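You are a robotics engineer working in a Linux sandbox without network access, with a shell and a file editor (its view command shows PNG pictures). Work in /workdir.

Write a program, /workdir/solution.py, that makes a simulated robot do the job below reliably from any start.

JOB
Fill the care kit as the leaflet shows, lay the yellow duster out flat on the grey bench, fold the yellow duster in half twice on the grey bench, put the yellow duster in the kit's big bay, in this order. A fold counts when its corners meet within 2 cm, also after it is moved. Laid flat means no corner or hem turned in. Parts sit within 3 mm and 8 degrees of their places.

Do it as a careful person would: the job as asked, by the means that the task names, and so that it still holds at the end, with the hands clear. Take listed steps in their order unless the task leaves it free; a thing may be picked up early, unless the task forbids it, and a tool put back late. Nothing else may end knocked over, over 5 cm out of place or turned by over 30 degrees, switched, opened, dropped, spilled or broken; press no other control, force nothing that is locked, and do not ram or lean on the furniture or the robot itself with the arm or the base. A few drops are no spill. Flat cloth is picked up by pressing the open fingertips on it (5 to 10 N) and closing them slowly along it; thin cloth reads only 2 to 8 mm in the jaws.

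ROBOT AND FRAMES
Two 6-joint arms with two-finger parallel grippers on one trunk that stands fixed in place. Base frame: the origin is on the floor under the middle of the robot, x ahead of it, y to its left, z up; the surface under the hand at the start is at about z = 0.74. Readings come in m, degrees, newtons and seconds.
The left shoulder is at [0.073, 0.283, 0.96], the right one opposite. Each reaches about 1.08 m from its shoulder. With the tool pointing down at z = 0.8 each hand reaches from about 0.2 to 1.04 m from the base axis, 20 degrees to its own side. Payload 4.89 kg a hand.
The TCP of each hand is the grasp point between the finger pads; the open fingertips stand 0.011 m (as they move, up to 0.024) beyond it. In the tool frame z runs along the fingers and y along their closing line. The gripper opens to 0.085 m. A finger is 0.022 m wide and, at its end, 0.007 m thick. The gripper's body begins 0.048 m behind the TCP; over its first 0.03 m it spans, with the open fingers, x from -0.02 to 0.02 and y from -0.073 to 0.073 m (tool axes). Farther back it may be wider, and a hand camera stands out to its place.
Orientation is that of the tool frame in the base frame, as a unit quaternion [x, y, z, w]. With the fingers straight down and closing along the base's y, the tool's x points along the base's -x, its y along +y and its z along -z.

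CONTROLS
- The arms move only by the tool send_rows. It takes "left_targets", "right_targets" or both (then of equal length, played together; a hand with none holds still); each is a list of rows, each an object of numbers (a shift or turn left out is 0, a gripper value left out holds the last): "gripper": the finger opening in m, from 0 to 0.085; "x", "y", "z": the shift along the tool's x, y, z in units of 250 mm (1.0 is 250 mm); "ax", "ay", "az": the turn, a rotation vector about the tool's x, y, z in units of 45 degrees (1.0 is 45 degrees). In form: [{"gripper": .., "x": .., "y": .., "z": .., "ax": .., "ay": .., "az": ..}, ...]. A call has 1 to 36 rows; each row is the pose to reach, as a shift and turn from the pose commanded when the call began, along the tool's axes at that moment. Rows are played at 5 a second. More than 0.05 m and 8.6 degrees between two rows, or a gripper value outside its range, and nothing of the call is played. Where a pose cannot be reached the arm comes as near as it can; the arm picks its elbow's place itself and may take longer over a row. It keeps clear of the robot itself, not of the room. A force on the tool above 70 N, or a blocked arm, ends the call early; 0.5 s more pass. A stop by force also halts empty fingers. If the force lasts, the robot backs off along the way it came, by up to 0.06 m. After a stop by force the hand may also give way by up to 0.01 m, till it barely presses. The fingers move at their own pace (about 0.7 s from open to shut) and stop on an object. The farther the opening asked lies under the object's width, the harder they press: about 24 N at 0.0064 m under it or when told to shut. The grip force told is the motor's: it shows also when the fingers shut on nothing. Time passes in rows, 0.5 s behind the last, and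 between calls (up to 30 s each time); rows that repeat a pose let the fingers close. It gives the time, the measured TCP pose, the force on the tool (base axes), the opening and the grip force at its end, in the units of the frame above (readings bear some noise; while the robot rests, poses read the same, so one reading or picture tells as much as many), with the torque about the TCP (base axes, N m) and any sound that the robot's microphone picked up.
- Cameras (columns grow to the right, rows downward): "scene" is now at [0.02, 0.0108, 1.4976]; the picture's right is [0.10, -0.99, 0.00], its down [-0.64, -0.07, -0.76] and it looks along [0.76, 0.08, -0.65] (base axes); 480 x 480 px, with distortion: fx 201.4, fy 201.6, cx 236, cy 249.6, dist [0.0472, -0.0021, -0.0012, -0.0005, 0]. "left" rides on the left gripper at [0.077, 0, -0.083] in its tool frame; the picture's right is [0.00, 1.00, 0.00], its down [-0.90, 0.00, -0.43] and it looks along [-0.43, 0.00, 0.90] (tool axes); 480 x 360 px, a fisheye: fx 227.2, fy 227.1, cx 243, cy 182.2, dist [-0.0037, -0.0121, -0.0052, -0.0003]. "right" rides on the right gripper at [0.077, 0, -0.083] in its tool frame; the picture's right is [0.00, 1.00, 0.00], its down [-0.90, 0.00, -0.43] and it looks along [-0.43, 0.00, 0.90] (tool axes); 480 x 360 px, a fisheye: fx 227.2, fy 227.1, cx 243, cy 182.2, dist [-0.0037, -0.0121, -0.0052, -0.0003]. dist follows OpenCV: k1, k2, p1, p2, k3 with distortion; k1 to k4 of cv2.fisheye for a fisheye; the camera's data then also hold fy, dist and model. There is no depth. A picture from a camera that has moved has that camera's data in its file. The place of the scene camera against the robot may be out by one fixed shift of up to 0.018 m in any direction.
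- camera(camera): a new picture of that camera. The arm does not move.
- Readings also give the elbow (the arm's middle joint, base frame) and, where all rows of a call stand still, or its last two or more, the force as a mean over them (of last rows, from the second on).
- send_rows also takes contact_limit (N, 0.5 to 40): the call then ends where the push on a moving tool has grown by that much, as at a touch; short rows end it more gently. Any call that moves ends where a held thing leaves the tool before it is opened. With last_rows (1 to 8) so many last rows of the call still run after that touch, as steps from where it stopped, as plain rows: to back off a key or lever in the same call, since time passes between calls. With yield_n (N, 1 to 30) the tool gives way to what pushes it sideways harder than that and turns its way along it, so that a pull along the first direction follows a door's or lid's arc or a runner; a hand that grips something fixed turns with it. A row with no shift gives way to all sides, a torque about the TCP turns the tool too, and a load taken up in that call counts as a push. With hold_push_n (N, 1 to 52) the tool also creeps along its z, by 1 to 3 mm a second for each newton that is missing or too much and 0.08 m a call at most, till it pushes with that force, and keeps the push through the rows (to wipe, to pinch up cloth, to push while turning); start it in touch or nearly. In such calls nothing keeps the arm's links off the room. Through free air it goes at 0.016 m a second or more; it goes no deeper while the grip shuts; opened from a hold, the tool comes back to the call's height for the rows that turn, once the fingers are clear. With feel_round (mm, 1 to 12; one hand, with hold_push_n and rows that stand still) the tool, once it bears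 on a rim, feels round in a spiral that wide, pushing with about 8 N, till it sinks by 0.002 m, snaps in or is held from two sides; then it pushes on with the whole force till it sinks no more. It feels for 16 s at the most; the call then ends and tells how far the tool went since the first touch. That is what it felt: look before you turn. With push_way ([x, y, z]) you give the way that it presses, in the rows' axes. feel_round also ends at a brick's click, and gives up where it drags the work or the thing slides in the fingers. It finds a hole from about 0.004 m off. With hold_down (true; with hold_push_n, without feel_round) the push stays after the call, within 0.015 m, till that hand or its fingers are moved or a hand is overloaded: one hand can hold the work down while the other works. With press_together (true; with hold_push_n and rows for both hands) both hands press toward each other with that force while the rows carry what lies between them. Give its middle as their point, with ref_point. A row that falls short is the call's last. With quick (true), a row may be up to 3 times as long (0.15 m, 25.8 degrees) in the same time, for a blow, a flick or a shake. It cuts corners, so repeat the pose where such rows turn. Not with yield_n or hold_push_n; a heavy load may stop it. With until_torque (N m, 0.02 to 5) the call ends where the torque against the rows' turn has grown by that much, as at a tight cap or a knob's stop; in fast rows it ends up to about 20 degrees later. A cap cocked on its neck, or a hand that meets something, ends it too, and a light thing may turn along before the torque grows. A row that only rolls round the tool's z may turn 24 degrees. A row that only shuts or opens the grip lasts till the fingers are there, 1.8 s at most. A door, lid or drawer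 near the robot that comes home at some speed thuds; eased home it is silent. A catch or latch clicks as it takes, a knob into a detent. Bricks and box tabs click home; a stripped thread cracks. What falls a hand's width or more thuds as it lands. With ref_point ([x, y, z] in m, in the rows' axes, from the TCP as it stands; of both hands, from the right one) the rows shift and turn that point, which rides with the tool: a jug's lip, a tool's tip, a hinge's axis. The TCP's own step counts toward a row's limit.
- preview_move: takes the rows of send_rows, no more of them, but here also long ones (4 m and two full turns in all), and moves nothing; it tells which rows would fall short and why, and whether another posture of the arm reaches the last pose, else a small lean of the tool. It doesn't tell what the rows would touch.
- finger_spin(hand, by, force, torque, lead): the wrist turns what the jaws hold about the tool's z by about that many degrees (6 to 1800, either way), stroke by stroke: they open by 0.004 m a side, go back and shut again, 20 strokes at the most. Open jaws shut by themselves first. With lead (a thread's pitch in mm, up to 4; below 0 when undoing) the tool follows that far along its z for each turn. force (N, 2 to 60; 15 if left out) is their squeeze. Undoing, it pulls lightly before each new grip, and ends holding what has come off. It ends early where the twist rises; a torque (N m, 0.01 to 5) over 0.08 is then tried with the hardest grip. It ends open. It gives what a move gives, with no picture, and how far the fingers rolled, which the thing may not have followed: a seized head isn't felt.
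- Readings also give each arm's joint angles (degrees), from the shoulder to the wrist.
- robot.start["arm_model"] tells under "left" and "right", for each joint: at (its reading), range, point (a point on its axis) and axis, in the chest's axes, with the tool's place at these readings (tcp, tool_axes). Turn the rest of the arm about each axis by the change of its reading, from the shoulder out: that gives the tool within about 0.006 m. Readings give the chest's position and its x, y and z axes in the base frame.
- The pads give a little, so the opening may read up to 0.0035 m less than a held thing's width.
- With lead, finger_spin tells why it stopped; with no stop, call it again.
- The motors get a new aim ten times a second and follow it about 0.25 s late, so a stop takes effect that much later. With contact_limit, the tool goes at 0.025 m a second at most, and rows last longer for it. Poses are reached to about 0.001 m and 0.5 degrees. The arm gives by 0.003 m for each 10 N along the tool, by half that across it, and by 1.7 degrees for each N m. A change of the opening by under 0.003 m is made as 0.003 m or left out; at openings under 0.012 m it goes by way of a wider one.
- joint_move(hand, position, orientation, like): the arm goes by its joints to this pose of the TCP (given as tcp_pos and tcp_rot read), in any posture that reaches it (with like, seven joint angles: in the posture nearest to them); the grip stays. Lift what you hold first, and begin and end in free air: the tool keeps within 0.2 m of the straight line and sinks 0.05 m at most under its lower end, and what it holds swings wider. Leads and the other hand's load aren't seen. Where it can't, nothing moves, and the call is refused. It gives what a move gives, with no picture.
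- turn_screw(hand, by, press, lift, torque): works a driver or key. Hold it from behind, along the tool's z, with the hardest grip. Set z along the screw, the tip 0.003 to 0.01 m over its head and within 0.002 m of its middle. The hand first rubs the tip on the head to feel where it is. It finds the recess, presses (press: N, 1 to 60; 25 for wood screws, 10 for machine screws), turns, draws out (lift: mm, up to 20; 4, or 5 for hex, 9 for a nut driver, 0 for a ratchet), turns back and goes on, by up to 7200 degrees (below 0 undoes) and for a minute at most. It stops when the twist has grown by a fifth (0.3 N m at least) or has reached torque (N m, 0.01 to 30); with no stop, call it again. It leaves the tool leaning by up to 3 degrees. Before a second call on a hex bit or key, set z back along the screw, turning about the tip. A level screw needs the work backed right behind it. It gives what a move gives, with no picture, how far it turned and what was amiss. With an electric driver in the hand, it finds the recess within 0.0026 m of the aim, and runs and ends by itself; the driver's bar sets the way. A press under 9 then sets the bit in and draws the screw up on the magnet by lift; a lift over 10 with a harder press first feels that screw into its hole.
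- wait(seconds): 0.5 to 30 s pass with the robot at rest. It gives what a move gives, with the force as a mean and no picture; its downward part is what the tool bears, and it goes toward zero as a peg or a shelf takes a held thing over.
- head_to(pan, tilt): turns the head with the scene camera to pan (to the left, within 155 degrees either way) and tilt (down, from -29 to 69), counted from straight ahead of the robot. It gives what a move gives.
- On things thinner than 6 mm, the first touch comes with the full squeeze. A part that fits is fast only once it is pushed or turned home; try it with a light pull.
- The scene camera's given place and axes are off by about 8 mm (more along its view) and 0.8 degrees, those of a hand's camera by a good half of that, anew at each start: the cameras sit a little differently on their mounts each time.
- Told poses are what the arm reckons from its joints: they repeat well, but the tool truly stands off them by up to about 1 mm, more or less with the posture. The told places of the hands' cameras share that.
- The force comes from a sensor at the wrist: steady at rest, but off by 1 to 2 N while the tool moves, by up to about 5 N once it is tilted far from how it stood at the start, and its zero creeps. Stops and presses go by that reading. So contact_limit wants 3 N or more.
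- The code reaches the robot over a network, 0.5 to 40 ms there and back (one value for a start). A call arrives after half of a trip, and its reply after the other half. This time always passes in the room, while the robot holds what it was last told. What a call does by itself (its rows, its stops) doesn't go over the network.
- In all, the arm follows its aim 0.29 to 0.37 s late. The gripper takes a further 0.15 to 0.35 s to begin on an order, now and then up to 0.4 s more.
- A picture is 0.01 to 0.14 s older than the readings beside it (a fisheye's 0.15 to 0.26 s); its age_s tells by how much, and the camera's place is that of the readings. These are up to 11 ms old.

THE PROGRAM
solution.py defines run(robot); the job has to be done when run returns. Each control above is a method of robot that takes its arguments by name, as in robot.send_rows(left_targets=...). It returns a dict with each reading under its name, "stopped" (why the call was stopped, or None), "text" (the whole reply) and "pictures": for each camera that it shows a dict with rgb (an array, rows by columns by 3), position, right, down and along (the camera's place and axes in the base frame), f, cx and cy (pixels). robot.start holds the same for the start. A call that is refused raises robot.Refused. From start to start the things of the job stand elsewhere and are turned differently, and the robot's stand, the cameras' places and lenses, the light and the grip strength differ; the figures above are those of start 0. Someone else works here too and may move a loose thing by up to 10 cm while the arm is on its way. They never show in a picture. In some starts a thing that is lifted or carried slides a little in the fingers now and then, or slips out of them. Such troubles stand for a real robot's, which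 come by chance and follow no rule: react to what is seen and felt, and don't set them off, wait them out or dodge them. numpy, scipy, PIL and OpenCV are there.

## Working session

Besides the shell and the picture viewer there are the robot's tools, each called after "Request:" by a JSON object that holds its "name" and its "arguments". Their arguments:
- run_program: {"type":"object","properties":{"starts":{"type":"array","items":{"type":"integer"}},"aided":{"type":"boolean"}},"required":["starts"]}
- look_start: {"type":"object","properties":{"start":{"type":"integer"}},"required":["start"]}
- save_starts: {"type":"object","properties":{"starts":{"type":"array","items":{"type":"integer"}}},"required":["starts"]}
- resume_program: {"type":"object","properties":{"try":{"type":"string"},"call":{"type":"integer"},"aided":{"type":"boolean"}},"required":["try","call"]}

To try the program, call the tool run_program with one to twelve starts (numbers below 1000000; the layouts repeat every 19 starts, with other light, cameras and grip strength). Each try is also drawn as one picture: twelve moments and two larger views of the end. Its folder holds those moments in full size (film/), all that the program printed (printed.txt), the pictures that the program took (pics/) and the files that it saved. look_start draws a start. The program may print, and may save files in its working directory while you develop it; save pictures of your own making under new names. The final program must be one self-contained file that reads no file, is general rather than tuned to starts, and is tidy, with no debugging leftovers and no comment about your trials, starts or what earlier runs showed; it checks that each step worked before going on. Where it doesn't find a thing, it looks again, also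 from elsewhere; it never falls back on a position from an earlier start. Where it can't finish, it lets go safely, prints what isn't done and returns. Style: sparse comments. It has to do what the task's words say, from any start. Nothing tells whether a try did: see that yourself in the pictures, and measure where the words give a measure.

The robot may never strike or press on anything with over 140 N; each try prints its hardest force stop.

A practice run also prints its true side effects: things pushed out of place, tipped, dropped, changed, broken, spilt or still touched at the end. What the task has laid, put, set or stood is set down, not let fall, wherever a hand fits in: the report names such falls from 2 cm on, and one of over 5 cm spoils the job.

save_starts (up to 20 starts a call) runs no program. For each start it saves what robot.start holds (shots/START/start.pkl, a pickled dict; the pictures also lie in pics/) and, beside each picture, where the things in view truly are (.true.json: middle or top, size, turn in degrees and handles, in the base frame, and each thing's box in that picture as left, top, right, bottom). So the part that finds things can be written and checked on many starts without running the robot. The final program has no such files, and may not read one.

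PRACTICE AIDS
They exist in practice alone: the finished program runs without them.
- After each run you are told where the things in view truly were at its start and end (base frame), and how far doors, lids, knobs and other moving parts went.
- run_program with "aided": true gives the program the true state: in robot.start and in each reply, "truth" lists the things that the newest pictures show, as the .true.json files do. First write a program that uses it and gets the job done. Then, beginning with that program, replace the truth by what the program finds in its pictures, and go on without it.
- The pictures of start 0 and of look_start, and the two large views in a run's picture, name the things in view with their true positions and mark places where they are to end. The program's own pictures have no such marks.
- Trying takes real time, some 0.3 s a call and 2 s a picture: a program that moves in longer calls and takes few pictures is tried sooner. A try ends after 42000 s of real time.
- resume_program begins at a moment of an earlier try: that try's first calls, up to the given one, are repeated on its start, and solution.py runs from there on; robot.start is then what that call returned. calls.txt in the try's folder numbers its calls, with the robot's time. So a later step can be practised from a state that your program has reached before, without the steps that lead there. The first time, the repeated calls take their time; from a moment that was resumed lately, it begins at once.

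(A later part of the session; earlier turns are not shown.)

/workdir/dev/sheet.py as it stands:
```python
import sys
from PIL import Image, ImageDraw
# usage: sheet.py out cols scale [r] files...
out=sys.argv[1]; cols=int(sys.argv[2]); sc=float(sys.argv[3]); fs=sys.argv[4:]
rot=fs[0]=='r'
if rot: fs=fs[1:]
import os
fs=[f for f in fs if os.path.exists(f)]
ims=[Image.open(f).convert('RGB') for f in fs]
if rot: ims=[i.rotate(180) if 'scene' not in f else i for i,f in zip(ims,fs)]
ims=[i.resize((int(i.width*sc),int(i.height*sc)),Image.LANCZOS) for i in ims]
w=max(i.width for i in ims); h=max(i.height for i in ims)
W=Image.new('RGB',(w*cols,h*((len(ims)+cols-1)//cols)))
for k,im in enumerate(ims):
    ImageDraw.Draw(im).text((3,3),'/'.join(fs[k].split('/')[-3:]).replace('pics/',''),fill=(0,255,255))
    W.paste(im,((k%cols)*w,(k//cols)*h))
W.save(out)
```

Request:
{"name": "run_program", "arguments": {"starts": [19,20,21,24,25,26,29,31,32,34,35,37], "aided": true}}

```text
start 19: the program ran to its end; ended at 42 s after 33 calls; force stops 0; side effects: none; picture: runs/023_start19/film.png
truly, at the start (base frame, m): green wax tin middle [0.777, -0.27, 0.766], turned -60.0 degrees; red wax tin middle [0.543, -0.267, 0.763], turned 161.0 degrees; oil bottle middle [0.93, -0.247, 0.757], turned -87.0 degrees; cream filler stick middle [0.602, -0.271, 0.783], turned -89.0 degrees; orange filler stick middle [0.621, -0.216, 0.783], turned -89.0 degrees; brown filler stick middle [0.704, -0.144, 0.783], turned -89.0 degrees; black filler stick middle [0.696, -0.206, 0.783], turned -89.0 degrees; round wax brush middle [0.75, -0.182, 0.788], turned -178.0 degrees; yellow duster middle [0.71, 0.117, 0.761], its own corners [[0.76, 0.178, 0.741], [0.799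, 0.079, 0.741], [0.659, 0.146, 0.762], [0.68, 0.21, 0.741]], 20% lying open; grey bench top [0.845, 0.11, 0.74], turned -90.0 degrees; kit's big bay top [0.644, 0.435, 0.746], turned -90.0 degrees; polish parts board middle [0.706, -0.206, 0.744], turned -89.0 degrees; care kit tray middle [0.705, 0.435, 0.751], turned -90.0 degrees
truly, at the end (base frame, m): green wax tin middle [0.777, -0.27, 0.766], turned -60.0 degrees; red wax tin middle [0.543, -0.267, 0.763], turned 161.0 degrees; oil bottle middle [0.93, -0.247, 0.757], turned -87.0 degrees; cream filler stick middle [0.602, -0.271, 0.783], turned -89.0 degrees; orange filler stick middle [0.621, -0.216, 0.783], turned -89.0 degrees; brown filler stick middle [0.704, -0.144, 0.783], turned -89.0 degrees; black filler stick middle [0.696, -0.206, 0.783], turned -89.0 degrees; round wax brush middle [0.75, -0.182, 0.788], turned -178.0 degrees; yellow duster middle [0.71, 0.117, 0.761], its own corners [[0.76, 0.178, 0.741], [0.799, 0.079, 0.741], [0.659, 0.146, 0.762], [0.68, 0.21, 0.741]], 20% lying open; grey bench top [0.845, 0.11, 0.74], turned -90.0 degrees; kit's big bay top [0.644, 0.435, 0.746], turned -90.0 degrees; polish parts board middle [0.706, -0.206, 0.744], turned -89.0 degrees; care kit tray middle [0.705, 0.435, 0.751], turned -90.0 degrees

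start 20: the program ran to its end; ended at 42 s after 33 calls; force stops 0; side effects: none; picture: runs/023_start20/film.png
truly, at the start (base frame, m): green wax tin middle [0.846, -0.156, 0.766], turned 48.0 degrees; red wax tin middle [0.563, -0.156, 0.766], turned -125.0 degrees; oil bottle middle [0.92, -0.259, 0.757], turned 89.0 degrees; cream filler stick middle [0.599, -0.278, 0.783], turned -89.0 degrees; orange filler stick middle [0.618, -0.224, 0.783], turned -89.0 degrees; brown filler stick middle [0.703, -0.153, 0.783], turned -89.0 degrees; black filler stick middle [0.693, -0.215, 0.783], turned -89.0 degrees; round wax brush middle [0.736, -0.254, 0.788], turned 76.0 degrees; yellow duster middle [0.665, 0.077, 0.761], its own corners [[0.732, 0.108, 0.748], [0.743, 0.009, 0.746], [0.628, 0.101, 0.792], [0.671, 0.191, 0.741]], 21% lying open; grey bench top [0.845, 0.11, 0.74], turned -90.0 degrees; kit's big bay top [0.644, 0.435, 0.746], turned -90.0 degrees; polish parts board middle [0.703, -0.215, 0.744], turned -89.0 degrees; care kit tray middle [0.705, 0.435, 0.751], turned -90.0 degrees
truly, at the end (base frame, m): green wax tin middle [0.846, -0.156, 0.766], turned 48.0 degrees; red wax tin middle [0.563, -0.156, 0.766], turned -125.0 degrees; oil bottle middle [0.92, -0.259, 0.757], turned 89.0 degrees; cream filler stick middle [0.599, -0.278, 0.783], turned -89.0 degrees; orange filler stick middle [0.618, -0.224, 0.783], turned -89.0 degrees; brown filler stick middle [0.703, -0.153, 0.783], turned -89.0 degrees; black filler stick middle [0.693, -0.215, 0.783], turned -89.0 degrees; round wax brush middle [0.736, -0.254, 0.788], turned 76.0 degrees; yellow duster middle [0.665, 0.077, 0.761], its own corners [[0.732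, 0.108, 0.748], [0.743, 0.009, 0.746], [0.628, 0.101, 0.792], [0.671, 0.191, 0.741]], 21% lying open; grey bench top [0.845, 0.11, 0.74], turned -90.0 degrees; kit's big bay top [0.644, 0.435, 0.746], turned -90.0 degrees; polish parts board middle [0.703, -0.215, 0.744], turned -89.0 degrees; care kit tray middle [0.705, 0.435, 0.751], turned -90.0 degrees; care kit leaflet middle [1.059, 0.161, 0.873], turned -91.0 degrees

start 21: the program ran to its end; ended at 41 s after 33 calls; force stops 0; side effects: none; picture: runs/023_start21/film.png
truly, at the start (base frame, m): green wax tin middle [0.511, -0.24, 0.766], turned 22.0 degrees; red wax tin middle [0.444, -0.337, 0.764], turned 176.0 degrees; oil bottle middle [0.732, -0.236, 0.79], turned -5.0 degrees; cream filler stick middle [0.514, -0.383, 0.783], turned -76.0 degrees; orange filler stick middle [0.52, -0.326, 0.783], turned -76.0 degrees; brown filler stick middle [0.586, -0.238, 0.783], turned -76.0 degrees; black filler stick middle [0.591, -0.3, 0.783], turned -76.0 degrees; round wax brush middle [0.699, -0.319, 0.788], turned 16.0 degrees; yellow duster middle [0.604, -0.014, 0.762], its own corners [[0.658, 0.052, 0.741], [0.701, -0.037, 0.741], [0.585, 0.015, 0.797], [0.57, 0.09, 0.741]], 20% lying open; grey bench top [0.745, 0.01, 0.74], turned -90.0 degrees; kit's big bay top [0.544, 0.335, 0.746], turned -90.0 degrees; care kit tray middle [0.605, 0.335, 0.751], turned -90.0 degrees; polish parts board middle [0.601, -0.298, 0.744], turned -76.0 degrees; care kit leaflet middle [0.915, 0.045, 0.873], turned -95.0 degrees
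truly, at the end (base frame, m): green wax tin middle [0.511, -0.24, 0.766], turned 22.0 degrees; red wax tin middle [0.444, -0.337, 0.764], turned 176.0 degrees; oil bottle middle [0.732, -0.236, 0.79], turned -5.0 degrees; cream filler stick middle [0.514, -0.383, 0.783], turned -76.0 degrees; orange filler stick middle [0.52, -0.326, 0.783], turned -76.0 degrees; brown filler stick middle [0.586, -0.238, 0.783], turned -76.0 degrees; black filler stick middle [0.591, -0.3, 0.783], turned -76.0 degrees; round wax brush middle [0.699, -0.319, 0.788], turned 16.0 degrees; yellow duster middle [0.604, -0.014, 0.762], its own corners [[0.658, 0.052, 0.741], [0.701, -0.037, 0.741], [0.585, 0.015, 0.797], [0.57, 0.09, 0.741]], 20% lying open; grey bench top [0.745, 0.01, 0.74], turned -90.0 degrees; kit's big bay top [0.544, 0.335, 0.746], turned -90.0 degrees; polish parts board middle [0.601, -0.298, 0.744], turned -76.0 degrees; care kit tray middle [0.605, 0.335, 0.751], turned -90.0 degrees; care kit leaflet middle [0.915, 0.045, 0.873], turned -95.0 degrees

start 24: the program ran to its end; ended at 40 s after 33 calls; force stops 0; side effects: none; picture: runs/023_start24/film.png
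truly, at the start (base frame, m): green wax tin middle [0.552, -0.305, 0.766], turned -106.0 degrees; red wax tin middle [0.419, -0.189, 0.766], turned 151.0 degrees; oil bottle middle [0.587, -0.181, 0.79], turned 21.0 degrees; cream filler stick middle [0.447, -0.321, 0.783], turned -81.0 degrees; orange filler stick middle [0.459, -0.265, 0.783], turned -81.0 degrees; brown filler stick middle [0.532, -0.183, 0.783], turned -81.0 degrees; black filler stick middle [0.531, -0.245, 0.783], turned -81.0 degrees; round wax brush middle [0.71, -0.241, 0.78], turned -5.0 degrees; yellow duster middle [0.524, 0.035, 0.764], its own corners [[0.578, 0.054, 0.741], [0.593, -0.029, 0.741], [0.506, 0.065, 0.807], [0.545, 0.136, 0.741]], 20% lying open; grey bench top [0.695, 0.06, 0.74], turned -90.0 degrees; kit's big bay top [0.494, 0.385, 0.746], turned -90.0 degrees; polish parts board middle [0.541, -0.244, 0.744], turned -81.0 degrees; care kit tray middle [0.555, 0.385, 0.751], turned -90.0 degrees; care kit leaflet middle [0.842, 0.028, 0.873], turned -84.0 degrees
truly, at the end (base frame, m): green wax tin middle [0.552, -0.305, 0.766], turned -106.0 degrees; red wax tin middle [0.419, -0.189, 0.766], turned 151.0 degrees; oil bottle middle [0.587, -0.181, 0.79], turned 21.0 degrees; cream filler stick middle [0.447, -0.321, 0.783], turned -81.0 degrees; orange filler stick middle [0.459, -0.265, 0.783], turned -81.0 degrees; brown filler stick middle [0.532, -0.183, 0.783], turned -81.0 degrees; black filler stick middle [0.531, -0.245, 0.783], turned -81.0 degrees; round wax brush middle [0.71, -0.241, 0.78], turned -5.0 degrees; yellow duster middle [0.524, 0.035, 0.764], its own corners [[0.578, 0.054, 0.741], [0.593, -0.029, 0.741], [0.506, 0.065, 0.807],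 [0.545, 0.136, 0.741]], 20% lying open; grey bench top [0.695, 0.06, 0.74], turned -90.0 degrees; kit's big bay top [0.494, 0.385, 0.746], turned -90.0 degrees; polish parts board middle [0.541, -0.244, 0.744], turned -81.0 degrees; care kit tray middle [0.555, 0.385, 0.751], turned -90.0 degrees; care kit leaflet middle [0.842, 0.028, 0.873], turned -84.0 degrees

start 25: the program ran to its end; ended at 40 s after 33 calls; force stops 0; side effects: none; picture: runs/023_start25/film.png
truly, at the start (base frame, m): green wax tin middle [0.892, -0.367, 0.763], turned -48.0 degrees; red wax tin middle [0.668, -0.29, 0.766], turned -83.0 degrees; oil bottle middle [0.802, -0.335, 0.79], turned -70.0 degrees; cream filler stick middle [0.617, -0.42, 0.783], turned -97.0 degrees; orange filler stick middle [0.643, -0.369, 0.783], turned -97.0 degrees; brown filler stick middle [0.736, -0.309, 0.783], turned -97.0 degrees; black filler stick middle [0.719, -0.37, 0.783], turned -97.0 degrees; round wax brush middle [0.81, -0.434, 0.788], turned -83.0 degrees; yellow duster middle [0.729, -0.073, 0.761], its own corners [[0.77, -0.007, 0.741], [0.832, -0.083, 0.743], [0.684, -0.052, 0.79], [0.663, 0.025, 0.741]], 21% lying open; grey bench top [0.895, -0.04, 0.74], turned -90.0 degrees; kit's big bay top [0.694, 0.285, 0.746], turned -90.0 degrees; polish parts board middle [0.728, -0.371, 0.744], turned -97.0 degrees; care kit tray middle [0.755, 0.285, 0.751], turned -90.0 degrees
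truly, at the end (base frame, m): green wax tin middle [0.892, -0.367, 0.763], turned -48.0 degrees; red wax tin middle [0.668, -0.29, 0.766], turned -83.0 degrees; oil bottle middle [0.802, -0.335, 0.79], turned -70.0 degrees; cream filler stick middle [0.617, -0.42, 0.783], turned -97.0 degrees; orange filler stick middle [0.643, -0.369, 0.783], turned -97.0 degrees; brown filler stick middle [0.736, -0.309, 0.783], turned -97.0 degrees; black filler stick middle [0.719, -0.37, 0.783], turned -97.0 degrees; round wax brush middle [0.81, -0.434, 0.788], turned -83.0 degrees; yellow duster middle [0.729, -0.073, 0.761], its own corners [[0.77, -0.007, 0.741], [0.832, -0.083, 0.743], [0.684, -0.052, 0.79], [0.663, 0.025, 0.741]], 21% lying open; grey bench top [0.895, -0.04, 0.74], turned -90.0 degrees; kit's big bay top [0.694, 0.285, 0.746], turned -90.0 degrees; polish parts board middle [0.728, -0.371, 0.744], turned -97.0 degrees; care kit tray middle [0.755, 0.285, 0.751], turned -90.0 degrees; care kit leaflet middle [1.071, -0.018, 0.873], turned -96.0 degrees

start 26: the program ran to its end; ended at 42 s after 33 calls; force stops 0; side effects: none; picture: runs/023_start26/film.png
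truly, at the start (base frame, m): green wax tin middle [0.569, -0.404, 0.766], turned 20.0 degrees; red wax tin middle [0.388, -0.284, 0.766], turned -99.0 degrees; oil bottle middle [0.499, -0.431, 0.79], turned 47.0 degrees; cream filler stick middle [0.414, -0.422, 0.783], turned -88.0 degrees; orange filler stick middle [0.432, -0.368, 0.783], turned -88.0 degrees; brown filler stick middle [0.515, -0.295, 0.783], turned -88.0 degrees; black filler stick middle [0.507, -0.357, 0.783], turned -88.0 degrees; round wax brush middle [0.703, -0.298, 0.78], turned 75.0 degrees; yellow duster middle [0.47, -0.079, 0.758], its own corners [[0.526, -0.046, 0.741], [0.581, -0.102, 0.741], [0.399, -0.061, 0.741], [0.449, 0.02, 0.741]], 23% lying open; grey bench top [0.695, -0.04, 0.74], turned -90.0 degrees; kit's big bay top [0.494, 0.285, 0.746], turned -90.0 degrees; polish parts board middle [0.517, -0.357, 0.744], turned -88.0 degrees; care kit tray middle [0.555, 0.285, 0.751], turned -90.0 degrees; care kit leaflet middle [0.85, 0.002, 0.873], turned -88.0 degrees
truly, at the end (base frame, m): green wax tin middle [0.569, -0.404, 0.766], turned 20.0 degrees; red wax tin middle [0.388, -0.284, 0.766], turned -99.0 degrees; oil bottle middle [0.499, -0.431, 0.79], turned 47.0 degrees; cream filler stick middle [0.414, -0.422, 0.783], turned -88.0 degrees; orange filler stick middle [0.432, -0.368, 0.783], turned -88.0 degrees; brown filler stick middle [0.515, -0.295, 0.783], turned -88.0 degrees; black filler stick middle [0.507, -0.357, 0.783], turned -88.0 degrees; round wax brush middle [0.703, -0.298, 0.78], turned 75.0 degrees; yellow duster middle [0.47, -0.079, 0.758], its own corners [[0.526, -0.046, 0.741], [0.581, -0.102, 0.741], [0.399, -0.061, 0.741],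 [0.449, 0.02, 0.741]], 23% lying open; grey bench top [0.695, -0.04, 0.74], turned -90.0 degrees; kit's big bay top [0.494, 0.285, 0.746], turned -90.0 degrees; polish parts board middle [0.517, -0.357, 0.744], turned -88.0 degrees; care kit tray middle [0.555, 0.285, 0.751], turned -90.0 degrees

start 29: the program ran to its end; ended at 41 s after 33 calls; force stops 0; side effects: none; picture: runs/023_start29/film.png
truly, at the start (base frame, m): green wax tin middle [0.633, -0.327, 0.766], turned 154.0 degrees; red wax tin middle [0.395, -0.347, 0.763], turned 18.0 degrees; oil bottle middle [0.602, -0.246, 0.79], turned -179.0 degrees; cream filler stick middle [0.457, -0.381, 0.783], turned -86.0 degrees; orange filler stick middle [0.473, -0.325, 0.783], turned -86.0 degrees; brown filler stick middle [0.552, -0.249, 0.783], turned -86.0 degrees; black filler stick middle [0.547, -0.312, 0.783], turned -86.0 degrees; round wax brush middle [0.745, -0.252, 0.753], turned -85.0 degrees; yellow duster middle [0.538, -0.035, 0.762], its own corners [[0.598, 0.028, 0.741], [0.641, -0.07, 0.745], [0.504, -0.014, 0.798], [0.517, 0.04, 0.744]], 21% lying open; grey bench top [0.695, 0.01, 0.74], turned -90.0 degrees; kit's big bay top [0.494, 0.335, 0.746], turned -90.0 degrees; care kit tray middle [0.555, 0.335, 0.751], turned -90.0 degrees; care kit leaflet middle [0.852, 0.115, 0.873], turned -94.0 degrees; polish parts board middle [0.557, -0.311, 0.744], turned -86.0 degrees
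truly, at the end (base frame, m): green wax tin middle [0.633, -0.327, 0.766], turned 154.0 degrees; red wax tin middle [0.395, -0.347, 0.763], turned 18.0 degrees; oil bottle middle [0.602, -0.246, 0.79], turned -179.0 degrees; cream filler stick middle [0.457, -0.381, 0.783], turned -86.0 degrees; orange filler stick middle [0.473, -0.325, 0.783], turned -86.0 degrees; brown filler stick middle [0.552, -0.249, 0.783], turned -86.0 degrees; black filler stick middle [0.547, -0.312, 0.783], turned -86.0 degrees; round wax brush middle [0.745, -0.252, 0.753], turned -85.0 degrees; yellow duster middle [0.538, -0.035, 0.762], its own corners [[0.598, 0.028, 0.741], [0.641, -0.07, 0.745], [0.504, -0.014, 0.798], [0.517, 0.04, 0.744]], 21% lying open; grey bench top [0.695, 0.01, 0.74], turned -90.0 degrees; kit's big bay top [0.494, 0.335, 0.746], turned -90.0 degrees; polish parts board middle [0.557, -0.311, 0.744], turned -86.0 degrees; care kit tray middle [0.555, 0.335, 0.751], turned -90.0 degrees; care kit leaflet middle [0.852, 0.115, 0.873], turned -94.0 degrees

start 31: the program ran to its end; ended at 38 s after 33 calls; force stops 0; side effects: none; picture: runs/023_start31/film.png
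truly, at the start (base frame, m): green wax tin middle [0.908, -0.16, 0.766], turned 33.0 degrees; red wax tin middle [0.697, -0.173, 0.766], turned 14.0 degrees; oil bottle middle [0.554, -0.174, 0.757], turned -93.0 degrees; cream filler stick middle [0.66, -0.286, 0.783], turned -92.0 degrees; orange filler stick middle [0.682, -0.233, 0.783], turned -92.0 degrees; brown filler stick middle [0.77, -0.166, 0.783], turned -92.0 degrees; black filler stick middle [0.758, -0.228, 0.783], turned -92.0 degrees; round wax brush middle [0.82, -0.233, 0.788], turned -114.0 degrees; yellow duster middle [0.669, 0.15, 0.76], its own corners [[0.712, 0.197, 0.741], [0.767, 0.139, 0.741], [0.623, 0.169, 0.782], [0.61, 0.225, 0.741]], 20% lying open; grey bench top [0.895, 0.11, 0.74], turned -90.0 degrees; kit's big bay top [0.694, 0.435, 0.746], turned -90.0 degrees; polish parts board middle [0.768, -0.228, 0.744], turned -92.0 degrees; care kit tray middle [0.755, 0.435, 0.751], turned -90.0 degrees
truly, at the end (base frame, m): green wax tin middle [0.908, -0.16, 0.766], turned 33.0 degrees; red wax tin middle [0.697, -0.173, 0.766], turned 14.0 degrees; oil bottle middle [0.554, -0.174, 0.757], turned -93.0 degrees; cream filler stick middle [0.66, -0.286, 0.783], turned -92.0 degrees; orange filler stick middle [0.682, -0.233, 0.783], turned -92.0 degrees; brown filler stick middle [0.77, -0.166, 0.783], turned -92.0 degrees; yellow duster middle [0.669, 0.15, 0.76], its own corners [[0.712, 0.197, 0.741], [0.767, 0.139, 0.741], [0.623, 0.169, 0.782], [0.61, 0.225, 0.741]], 20% lying open; grey bench top [0.895, 0.11, 0.74], turned -90.0 degrees; kit's big bay top [0.694, 0.435, 0.746], turned -90.0 degrees; polish parts board middle [0.768, -0.228, 0.744], turned -92.0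 degrees; care kit tray middle [0.755, 0.435, 0.751], turned -90.0 degrees

start 32: the program ran to its end; ended at 40 s after 33 calls; force stops 0; side effects: none; picture: runs/023_start32/film.png
truly, at the start (base frame, m): green wax tin middle [0.822, -0.387, 0.764], turned -54.0 degrees; red wax tin middle [0.494, -0.331, 0.762], turned -44.0 degrees; oil bottle middle [0.753, -0.297, 0.79], turned -44.0 degrees; cream filler stick middle [0.558, -0.368, 0.783], turned -92.0 degrees; orange filler stick middle [0.581, -0.314, 0.783], turned -92.0 degrees; brown filler stick middle [0.668, -0.248, 0.783], turned -92.0 degrees; black filler stick middle [0.656, -0.309, 0.783], turned -92.0 degrees; round wax brush middle [0.706, -0.23, 0.788], turned -180.0 degrees; yellow duster middle [0.633, 0.066, 0.764], its own corners [[0.704, 0.089, 0.741], [0.706, -0.005, 0.745], [0.587, 0.086, 0.793], [0.652, 0.161, 0.741]], 19% lying open; grey bench top [0.795, 0.01, 0.74], turned -90.0 degrees; kit's big bay top [0.594, 0.335, 0.746], turned -90.0 degrees; polish parts board middle [0.666, -0.31, 0.744], turned -92.0 degrees; care kit tray middle [0.655, 0.335, 0.751], turned -90.0 degrees
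truly, at the end (base frame, m): green wax tin middle [0.822, -0.387, 0.764], turned -54.0 degrees; red wax tin middle [0.494, -0.331, 0.762], turned -44.0 degrees; oil bottle middle [0.753, -0.297, 0.79], turned -44.0 degrees; cream filler stick middle [0.558, -0.368, 0.783], turned -92.0 degrees; orange filler stick middle [0.581, -0.314, 0.783], turned -92.0 degrees; brown filler stick middle [0.668, -0.248, 0.783], turned -92.0 degrees; black filler stick middle [0.656, -0.309, 0.783], turned -92.0 degrees; round wax brush middle [0.706, -0.23, 0.788], turned -180.0 degrees; yellow duster middle [0.633, 0.066, 0.764], its own corners [[0.704, 0.089, 0.741], [0.706, -0.005, 0.745], [0.587, 0.086, 0.793], [0.652, 0.161, 0.741]], 19% lying open; grey bench top [0.795, 0.01, 0.74], turned -90.0 degrees; kit's big bay top [0.594, 0.335, 0.746], turned -90.0 degrees; polish parts board middle [0.666, -0.31, 0.744], turned -92.0 degrees; care kit tray middle [0.655, 0.335, 0.751], turned -90.0 degrees; care kit leaflet middle [0.95, -0.017, 0.873], turned -90.0 degrees

start 34: the program ran to its end; ended at 40 s after 33 calls; force stops 0; side effects: none; picture: runs/023_start34/film.png
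truly, at the start (base frame, m): green wax tin middle [0.665, -0.286, 0.766], turned 21.0 degrees; red wax tin middle [0.477, -0.132, 0.766], turned -179.0 degrees; oil bottle middle [0.82, -0.216, 0.757], turned 90.0 degrees; cream filler stick middle [0.5, -0.277, 0.783], turned -90.0 degrees; orange filler stick middle [0.52, -0.223, 0.783], turned -90.0 degrees; brown filler stick middle [0.605, -0.153, 0.783], turned -90.0 degrees; black filler stick middle [0.595, -0.215, 0.783], turned -90.0 degrees; round wax brush middle [0.745, -0.151, 0.788], turned -141.0 degrees; yellow duster middle [0.579, 0.161, 0.761], its own corners [[0.636, 0.185, 0.741], [0.66, 0.102, 0.741], [0.574, 0.181, 0.803], [0.603, 0.251, 0.741]], 20% lying open; grey bench top [0.745, 0.11, 0.74], turned -90.0 degrees; kit's big bay top [0.544, 0.435, 0.746], turned -90.0 degrees; care kit tray middle [0.605, 0.435, 0.751], turned -90.0 degrees; polish parts board middle [0.605, -0.215, 0.744], turned -90.0 degrees
truly, at the end (base frame, m): green wax tin middle [0.665, -0.286, 0.766], turned 21.0 degrees; red wax tin middle [0.477, -0.132, 0.766], turned -179.0 degrees; oil bottle middle [0.82, -0.216, 0.757], turned 90.0 degrees; cream filler stick middle [0.5, -0.277, 0.783], turned -90.0 degrees; orange filler stick middle [0.52, -0.223, 0.783], turned -90.0 degrees; brown filler stick middle [0.605, -0.153, 0.783], turned -90.0 degrees; black filler stick middle [0.595, -0.215, 0.783], turned -90.0 degrees; round wax brush middle [0.745, -0.151, 0.788], turned -141.0 degrees; yellow duster middle [0.579, 0.161, 0.761], its own corners [[0.636, 0.185, 0.741], [0.66, 0.102, 0.741], [0.574, 0.181, 0.803], [0.603, 0.251, 0.741]], 20% lying open; grey bench top [0.745, 0.11, 0.74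], turned -90.0 degrees; kit's big bay top [0.544, 0.435, 0.746], turned -90.0 degrees; polish parts board middle [0.605, -0.215, 0.744], turned -90.0 degrees; care kit tray middle [0.605, 0.435, 0.751], turned -90.0 degrees; care kit leaflet middle [0.932, 0.093, 0.873], turned -82.0 degrees

start 35: the program ran to its end; ended at 42 s after 33 calls; force stops 0; side effects: none; picture: runs/023_start35/film.png
truly, at the start (base frame, m): green wax tin middle [0.596, -0.483, 0.766], turned -116.0 degrees; red wax tin middle [0.458, -0.332, 0.766], turned 123.0 degrees; oil bottle middle [0.714, -0.4, 0.79], turned 72.0 degrees; cream filler stick middle [0.484, -0.467, 0.783], turned -94.0 degrees; orange filler stick middle [0.508, -0.415, 0.783], turned -94.0 degrees; brown filler stick middle [0.598, -0.351, 0.783], turned -94.0 degrees; black filler stick middle [0.583, -0.412, 0.783], turned -94.0 degrees; round wax brush middle [0.789, -0.343, 0.753], turned -94.0 degrees; yellow duster middle [0.611, -0.104, 0.762], its own corners [[0.687, -0.066, 0.741], [0.695, -0.168, 0.749], [0.573, -0.056, 0.77], [0.602, -0.027, 0.741]], 19% lying open; grey bench top [0.745, -0.09, 0.74], turned -90.0 degrees; kit's big bay top [0.544, 0.235, 0.746], turned -90.0 degrees; polish parts board middle [0.593, -0.413, 0.744], turned -94.0 degrees; care kit tray middle [0.605, 0.235, 0.751], turned -90.0 degrees; care kit leaflet middle [0.926, -0.045, 0.873], turned -87.0 degrees
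truly, at the end (base frame, m): green wax tin middle [0.596, -0.483, 0.766], turned -116.0 degrees; red wax tin middle [0.458, -0.332, 0.766], turned 123.0 degrees; oil bottle middle [0.714, -0.4, 0.79], turned 72.0 degrees; cream filler stick middle [0.484, -0.467, 0.783], turned -94.0 degrees; orange filler stick middle [0.508, -0.415, 0.783], turned -94.0 degrees; brown filler stick middle [0.598, -0.351, 0.783], turned -94.0 degrees; black filler stick middle [0.583, -0.412, 0.783], turned -94.0 degrees; round wax brush middle [0.789, -0.343, 0.753], turned -94.0 degrees; yellow duster middle [0.611, -0.104, 0.762], its own corners [[0.687, -0.066, 0.741], [0.695, -0.168, 0.749], [0.573, -0.056, 0.77], [0.602, -0.027, 0.741]], 19% lying open; grey bench top [0.745, -0.09, 0.74], turned -90.0 degrees; kit's big bay top [0.544, 0.235, 0.746], turned -90.0 degrees; polish parts board middle [0.593, -0.413, 0.744], turned -94.0 degrees; care kit tray middle [0.605, 0.235, 0.751], turned -90.0 degrees; care kit leaflet middle [0.926, -0.045, 0.873], turned -87.0 degrees

start 37: the program ran to its end; ended at 40 s after 33 calls; force stops 0; side effects: none; picture: runs/023_start37/film.png
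truly, at the start (base frame, m): green wax tin middle [0.832, -0.272, 0.766], turned -69.0 degrees; red wax tin middle [0.556, -0.19, 0.765], turned -10.0 degrees; oil bottle middle [0.794, -0.188, 0.79], turned 20.0 degrees; cream filler stick middle [0.61, -0.274, 0.783], turned -89.0 degrees; orange filler stick middle [0.629, -0.22, 0.783], turned -89.0 degrees; brown filler stick middle [0.712, -0.148, 0.783], turned -89.0 degrees; black filler stick middle [0.703, -0.21, 0.783], turned -89.0 degrees; round wax brush middle [0.877, -0.176, 0.78], turned 78.0 degrees; yellow duster middle [0.685, 0.13, 0.759], its own corners [[0.742, 0.178, 0.741], [0.783, 0.082, 0.744], [0.675, 0.172, 0.785], [0.612, 0.211, 0.745]], 22% lying open; grey bench top [0.845, 0.11, 0.74], turned -90.0 degrees; kit's big bay top [0.644, 0.435, 0.746], turned -90.0 degrees; care kit tray middle [0.705, 0.435, 0.751], turned -90.0 degrees; polish parts board middle [0.713, -0.21, 0.744], turned -89.0 degrees
truly, at the end (base frame, m): green wax tin middle [0.832, -0.272, 0.766], turned -69.0 degrees; red wax tin middle [0.556, -0.19, 0.765], turned -10.0 degrees; oil bottle middle [0.794, -0.188, 0.79], turned 20.0 degrees; cream filler stick middle [0.61, -0.274, 0.783], turned -89.0 degrees; orange filler stick middle [0.629, -0.22, 0.783], turned -89.0 degrees; brown filler stick middle [0.712, -0.148, 0.783], turned -89.0 degrees; black filler stick middle [0.703, -0.21, 0.783], turned -89.0 degrees; round wax brush middle [0.877, -0.176, 0.78], turned 78.0 degrees; yellow duster middle [0.685, 0.13, 0.759], its own corners [[0.742, 0.178, 0.741], [0.783, 0.082, 0.744], [0.675, 0.172, 0.785], [0.612, 0.211, 0.745]], 22% lying open; grey bench top [0.845, 0.11, 0.74], turned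 -90.0 degrees; kit's big bay top [0.644, 0.435, 0.746], turned -90.0 degrees; polish parts board middle [0.713, -0.21, 0.744], turned -89.0 degrees; care kit tray middle [0.705, 0.435, 0.751], turned -90.0 degrees; care kit leaflet middle [1.037, 0.095, 0.873], turned -86.0 degrees
```

```bash
cd /workdir && ls runs/023_start19/pics | grep png | tr '\n' ' '; python3 dev/sheet.py dev/a.png 4 1 r runs/023_start*/pics/012_right.png; python3 dev/sheet.py dev/b.png 4 1 r runs/023_start*/pics/011_left.png
```

```text
000_left.png 000_right.png 000_scene.png 002_left.png 003_right.png 006_left.png 007_right.png 010_left.png 011_right.png 013_left.png 014_right.png 017_left.png 018_right.png 021_right.png 024_right.png 026_right.png 029_right.png 031_right.png 034_right.png 036_right.png 039_right.png 040_scene.png Traceback (most recent call last):
  File "/workdir/dev/sheet.py", line 12, in <module>
    w=max(i.width for i in ims); h=max(i.height for i in ims)
ValueError: max() iterable argument is empty
Traceback (most recent call last):
  File "/workdir/dev/sheet.py", line 12, in <module>
    w=max(i.width for i in ims); h=max(i.height for i in ims)
ValueError: max() iterable argument is empty
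```

View /workdir/dev/a.png

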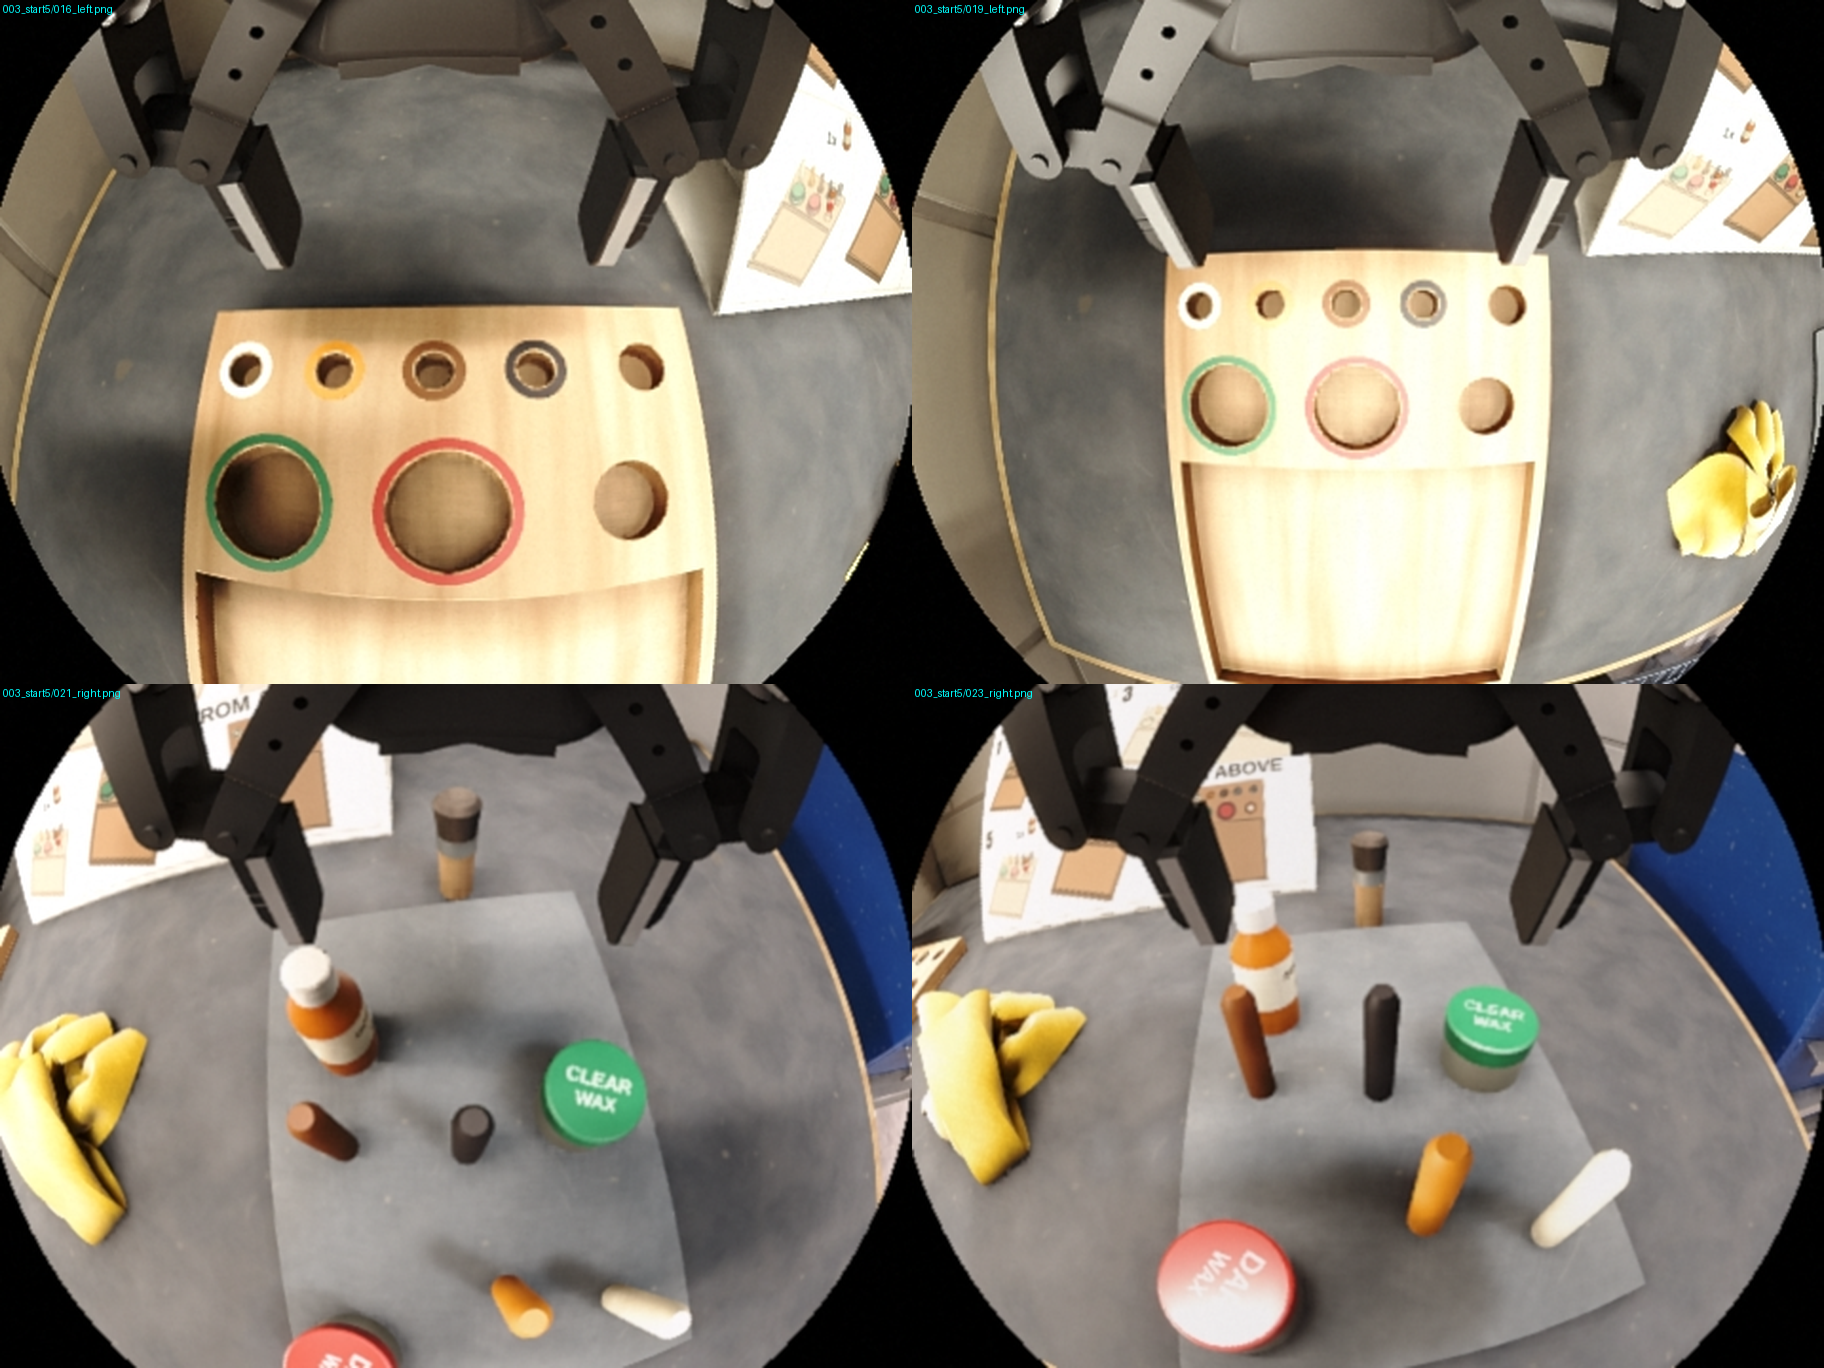

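View /workdir/dev/b.png

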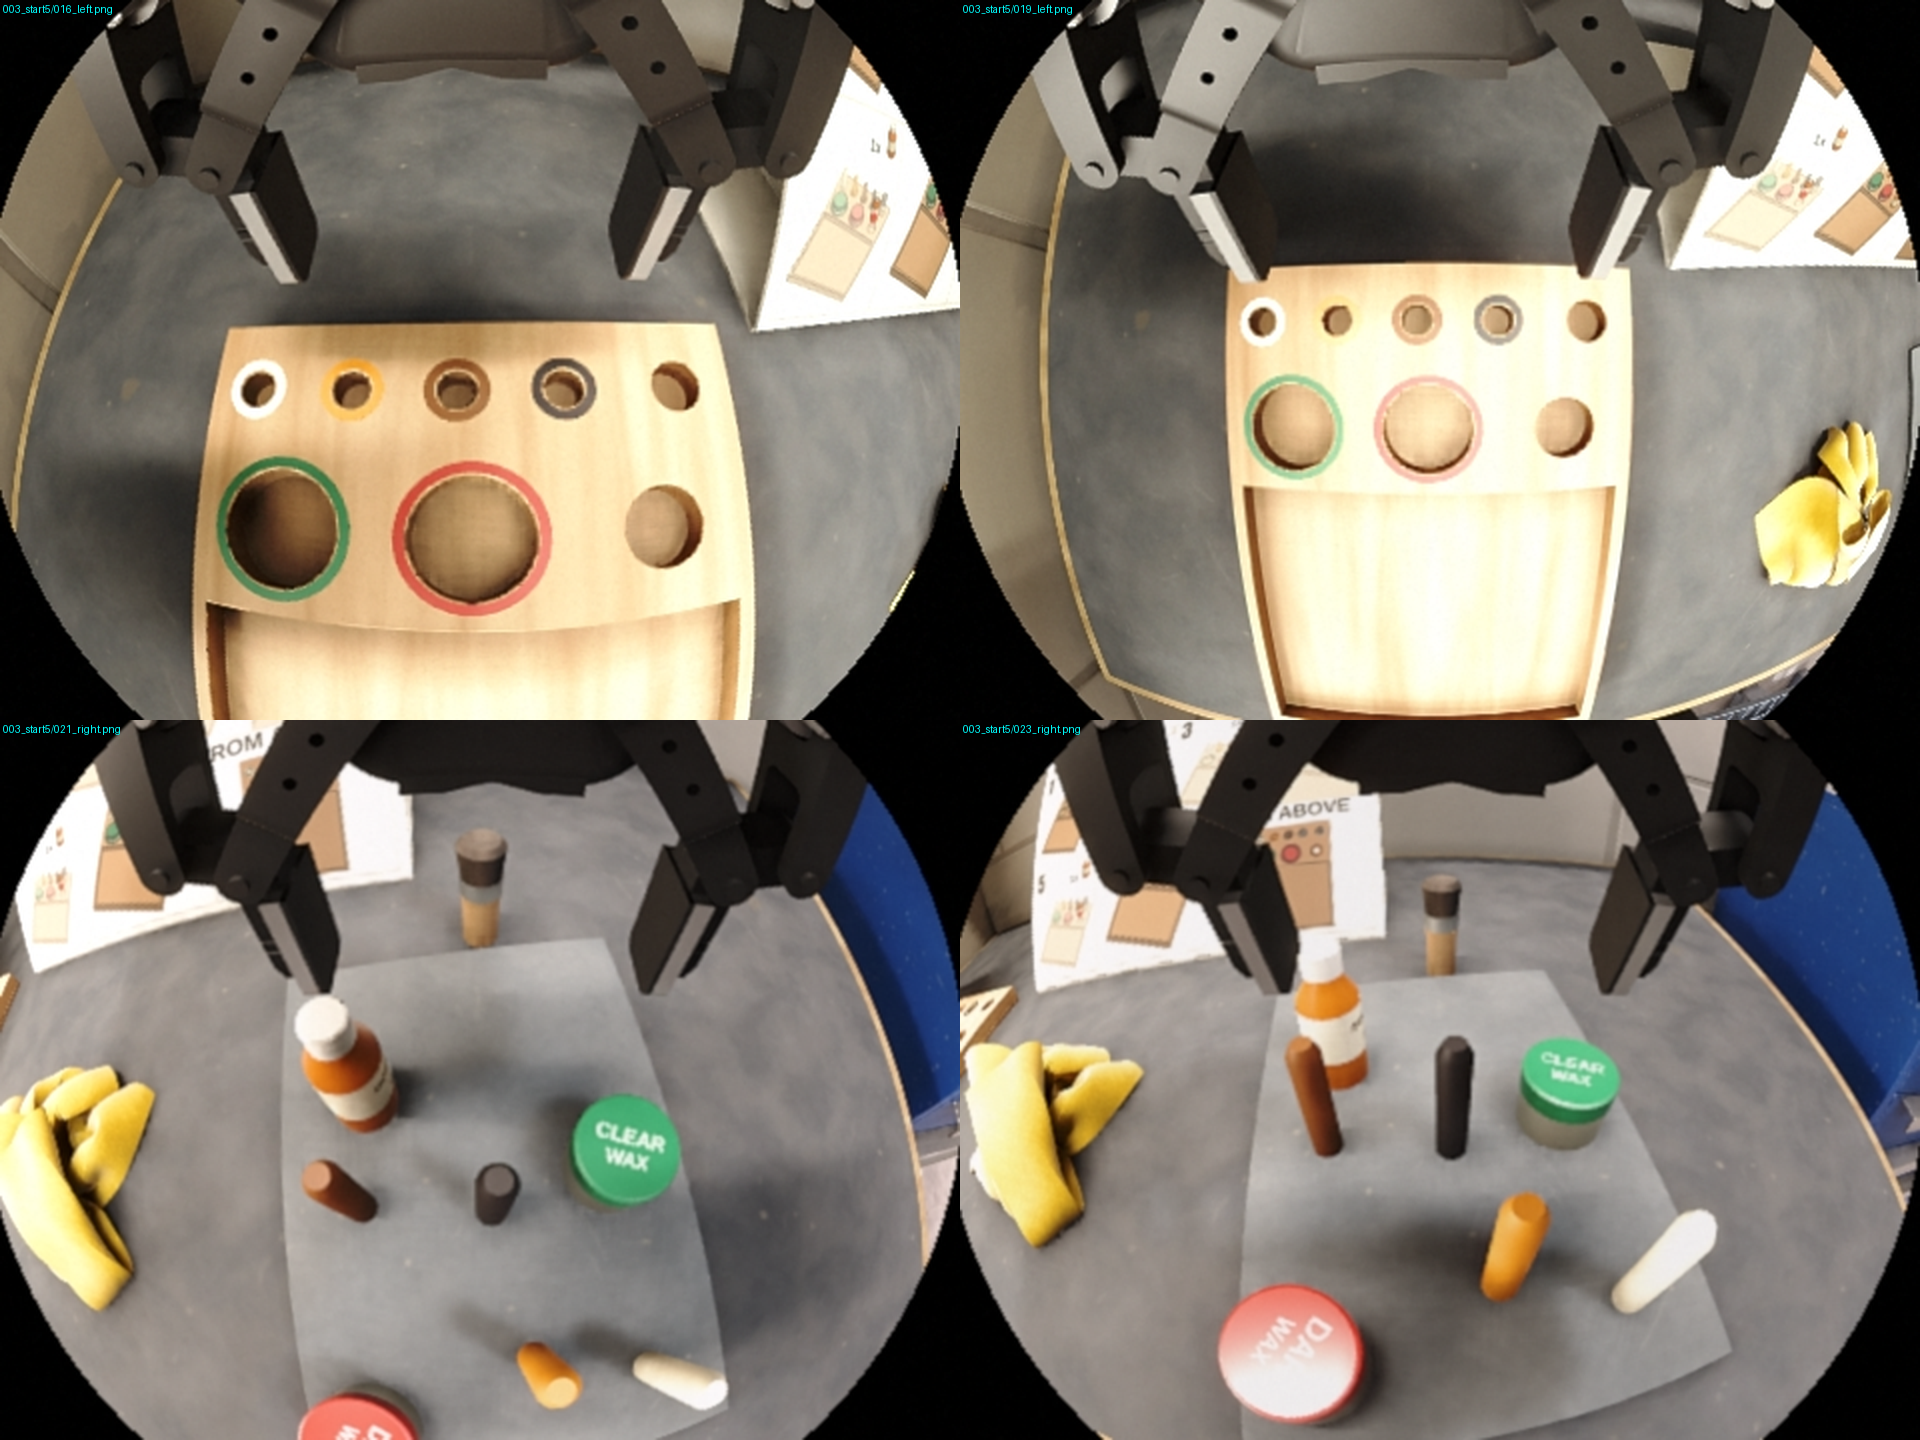

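```bash
cd /workdir && cat > dev/nth.sh <<'EOF'
#!/bin/bash
# nth.sh runprefix camera k  -> k-th picture (0 = start) of each start
for d in /workdir/runs/$1*; do ls $d/pics/*_$2.png | sed -n "$(($3+1))p"; done
EOF
chmod +x dev/nth.sh; rm dev/a.png dev/b.png; python3 dev/sheet.py dev/a.png 4 1 r $(dev/nth.sh 023 right 1) && python3 dev/sheet.py dev/b.png 4 1 r $(dev/nth.sh 023 left 4)
```

```text
(no output)
```

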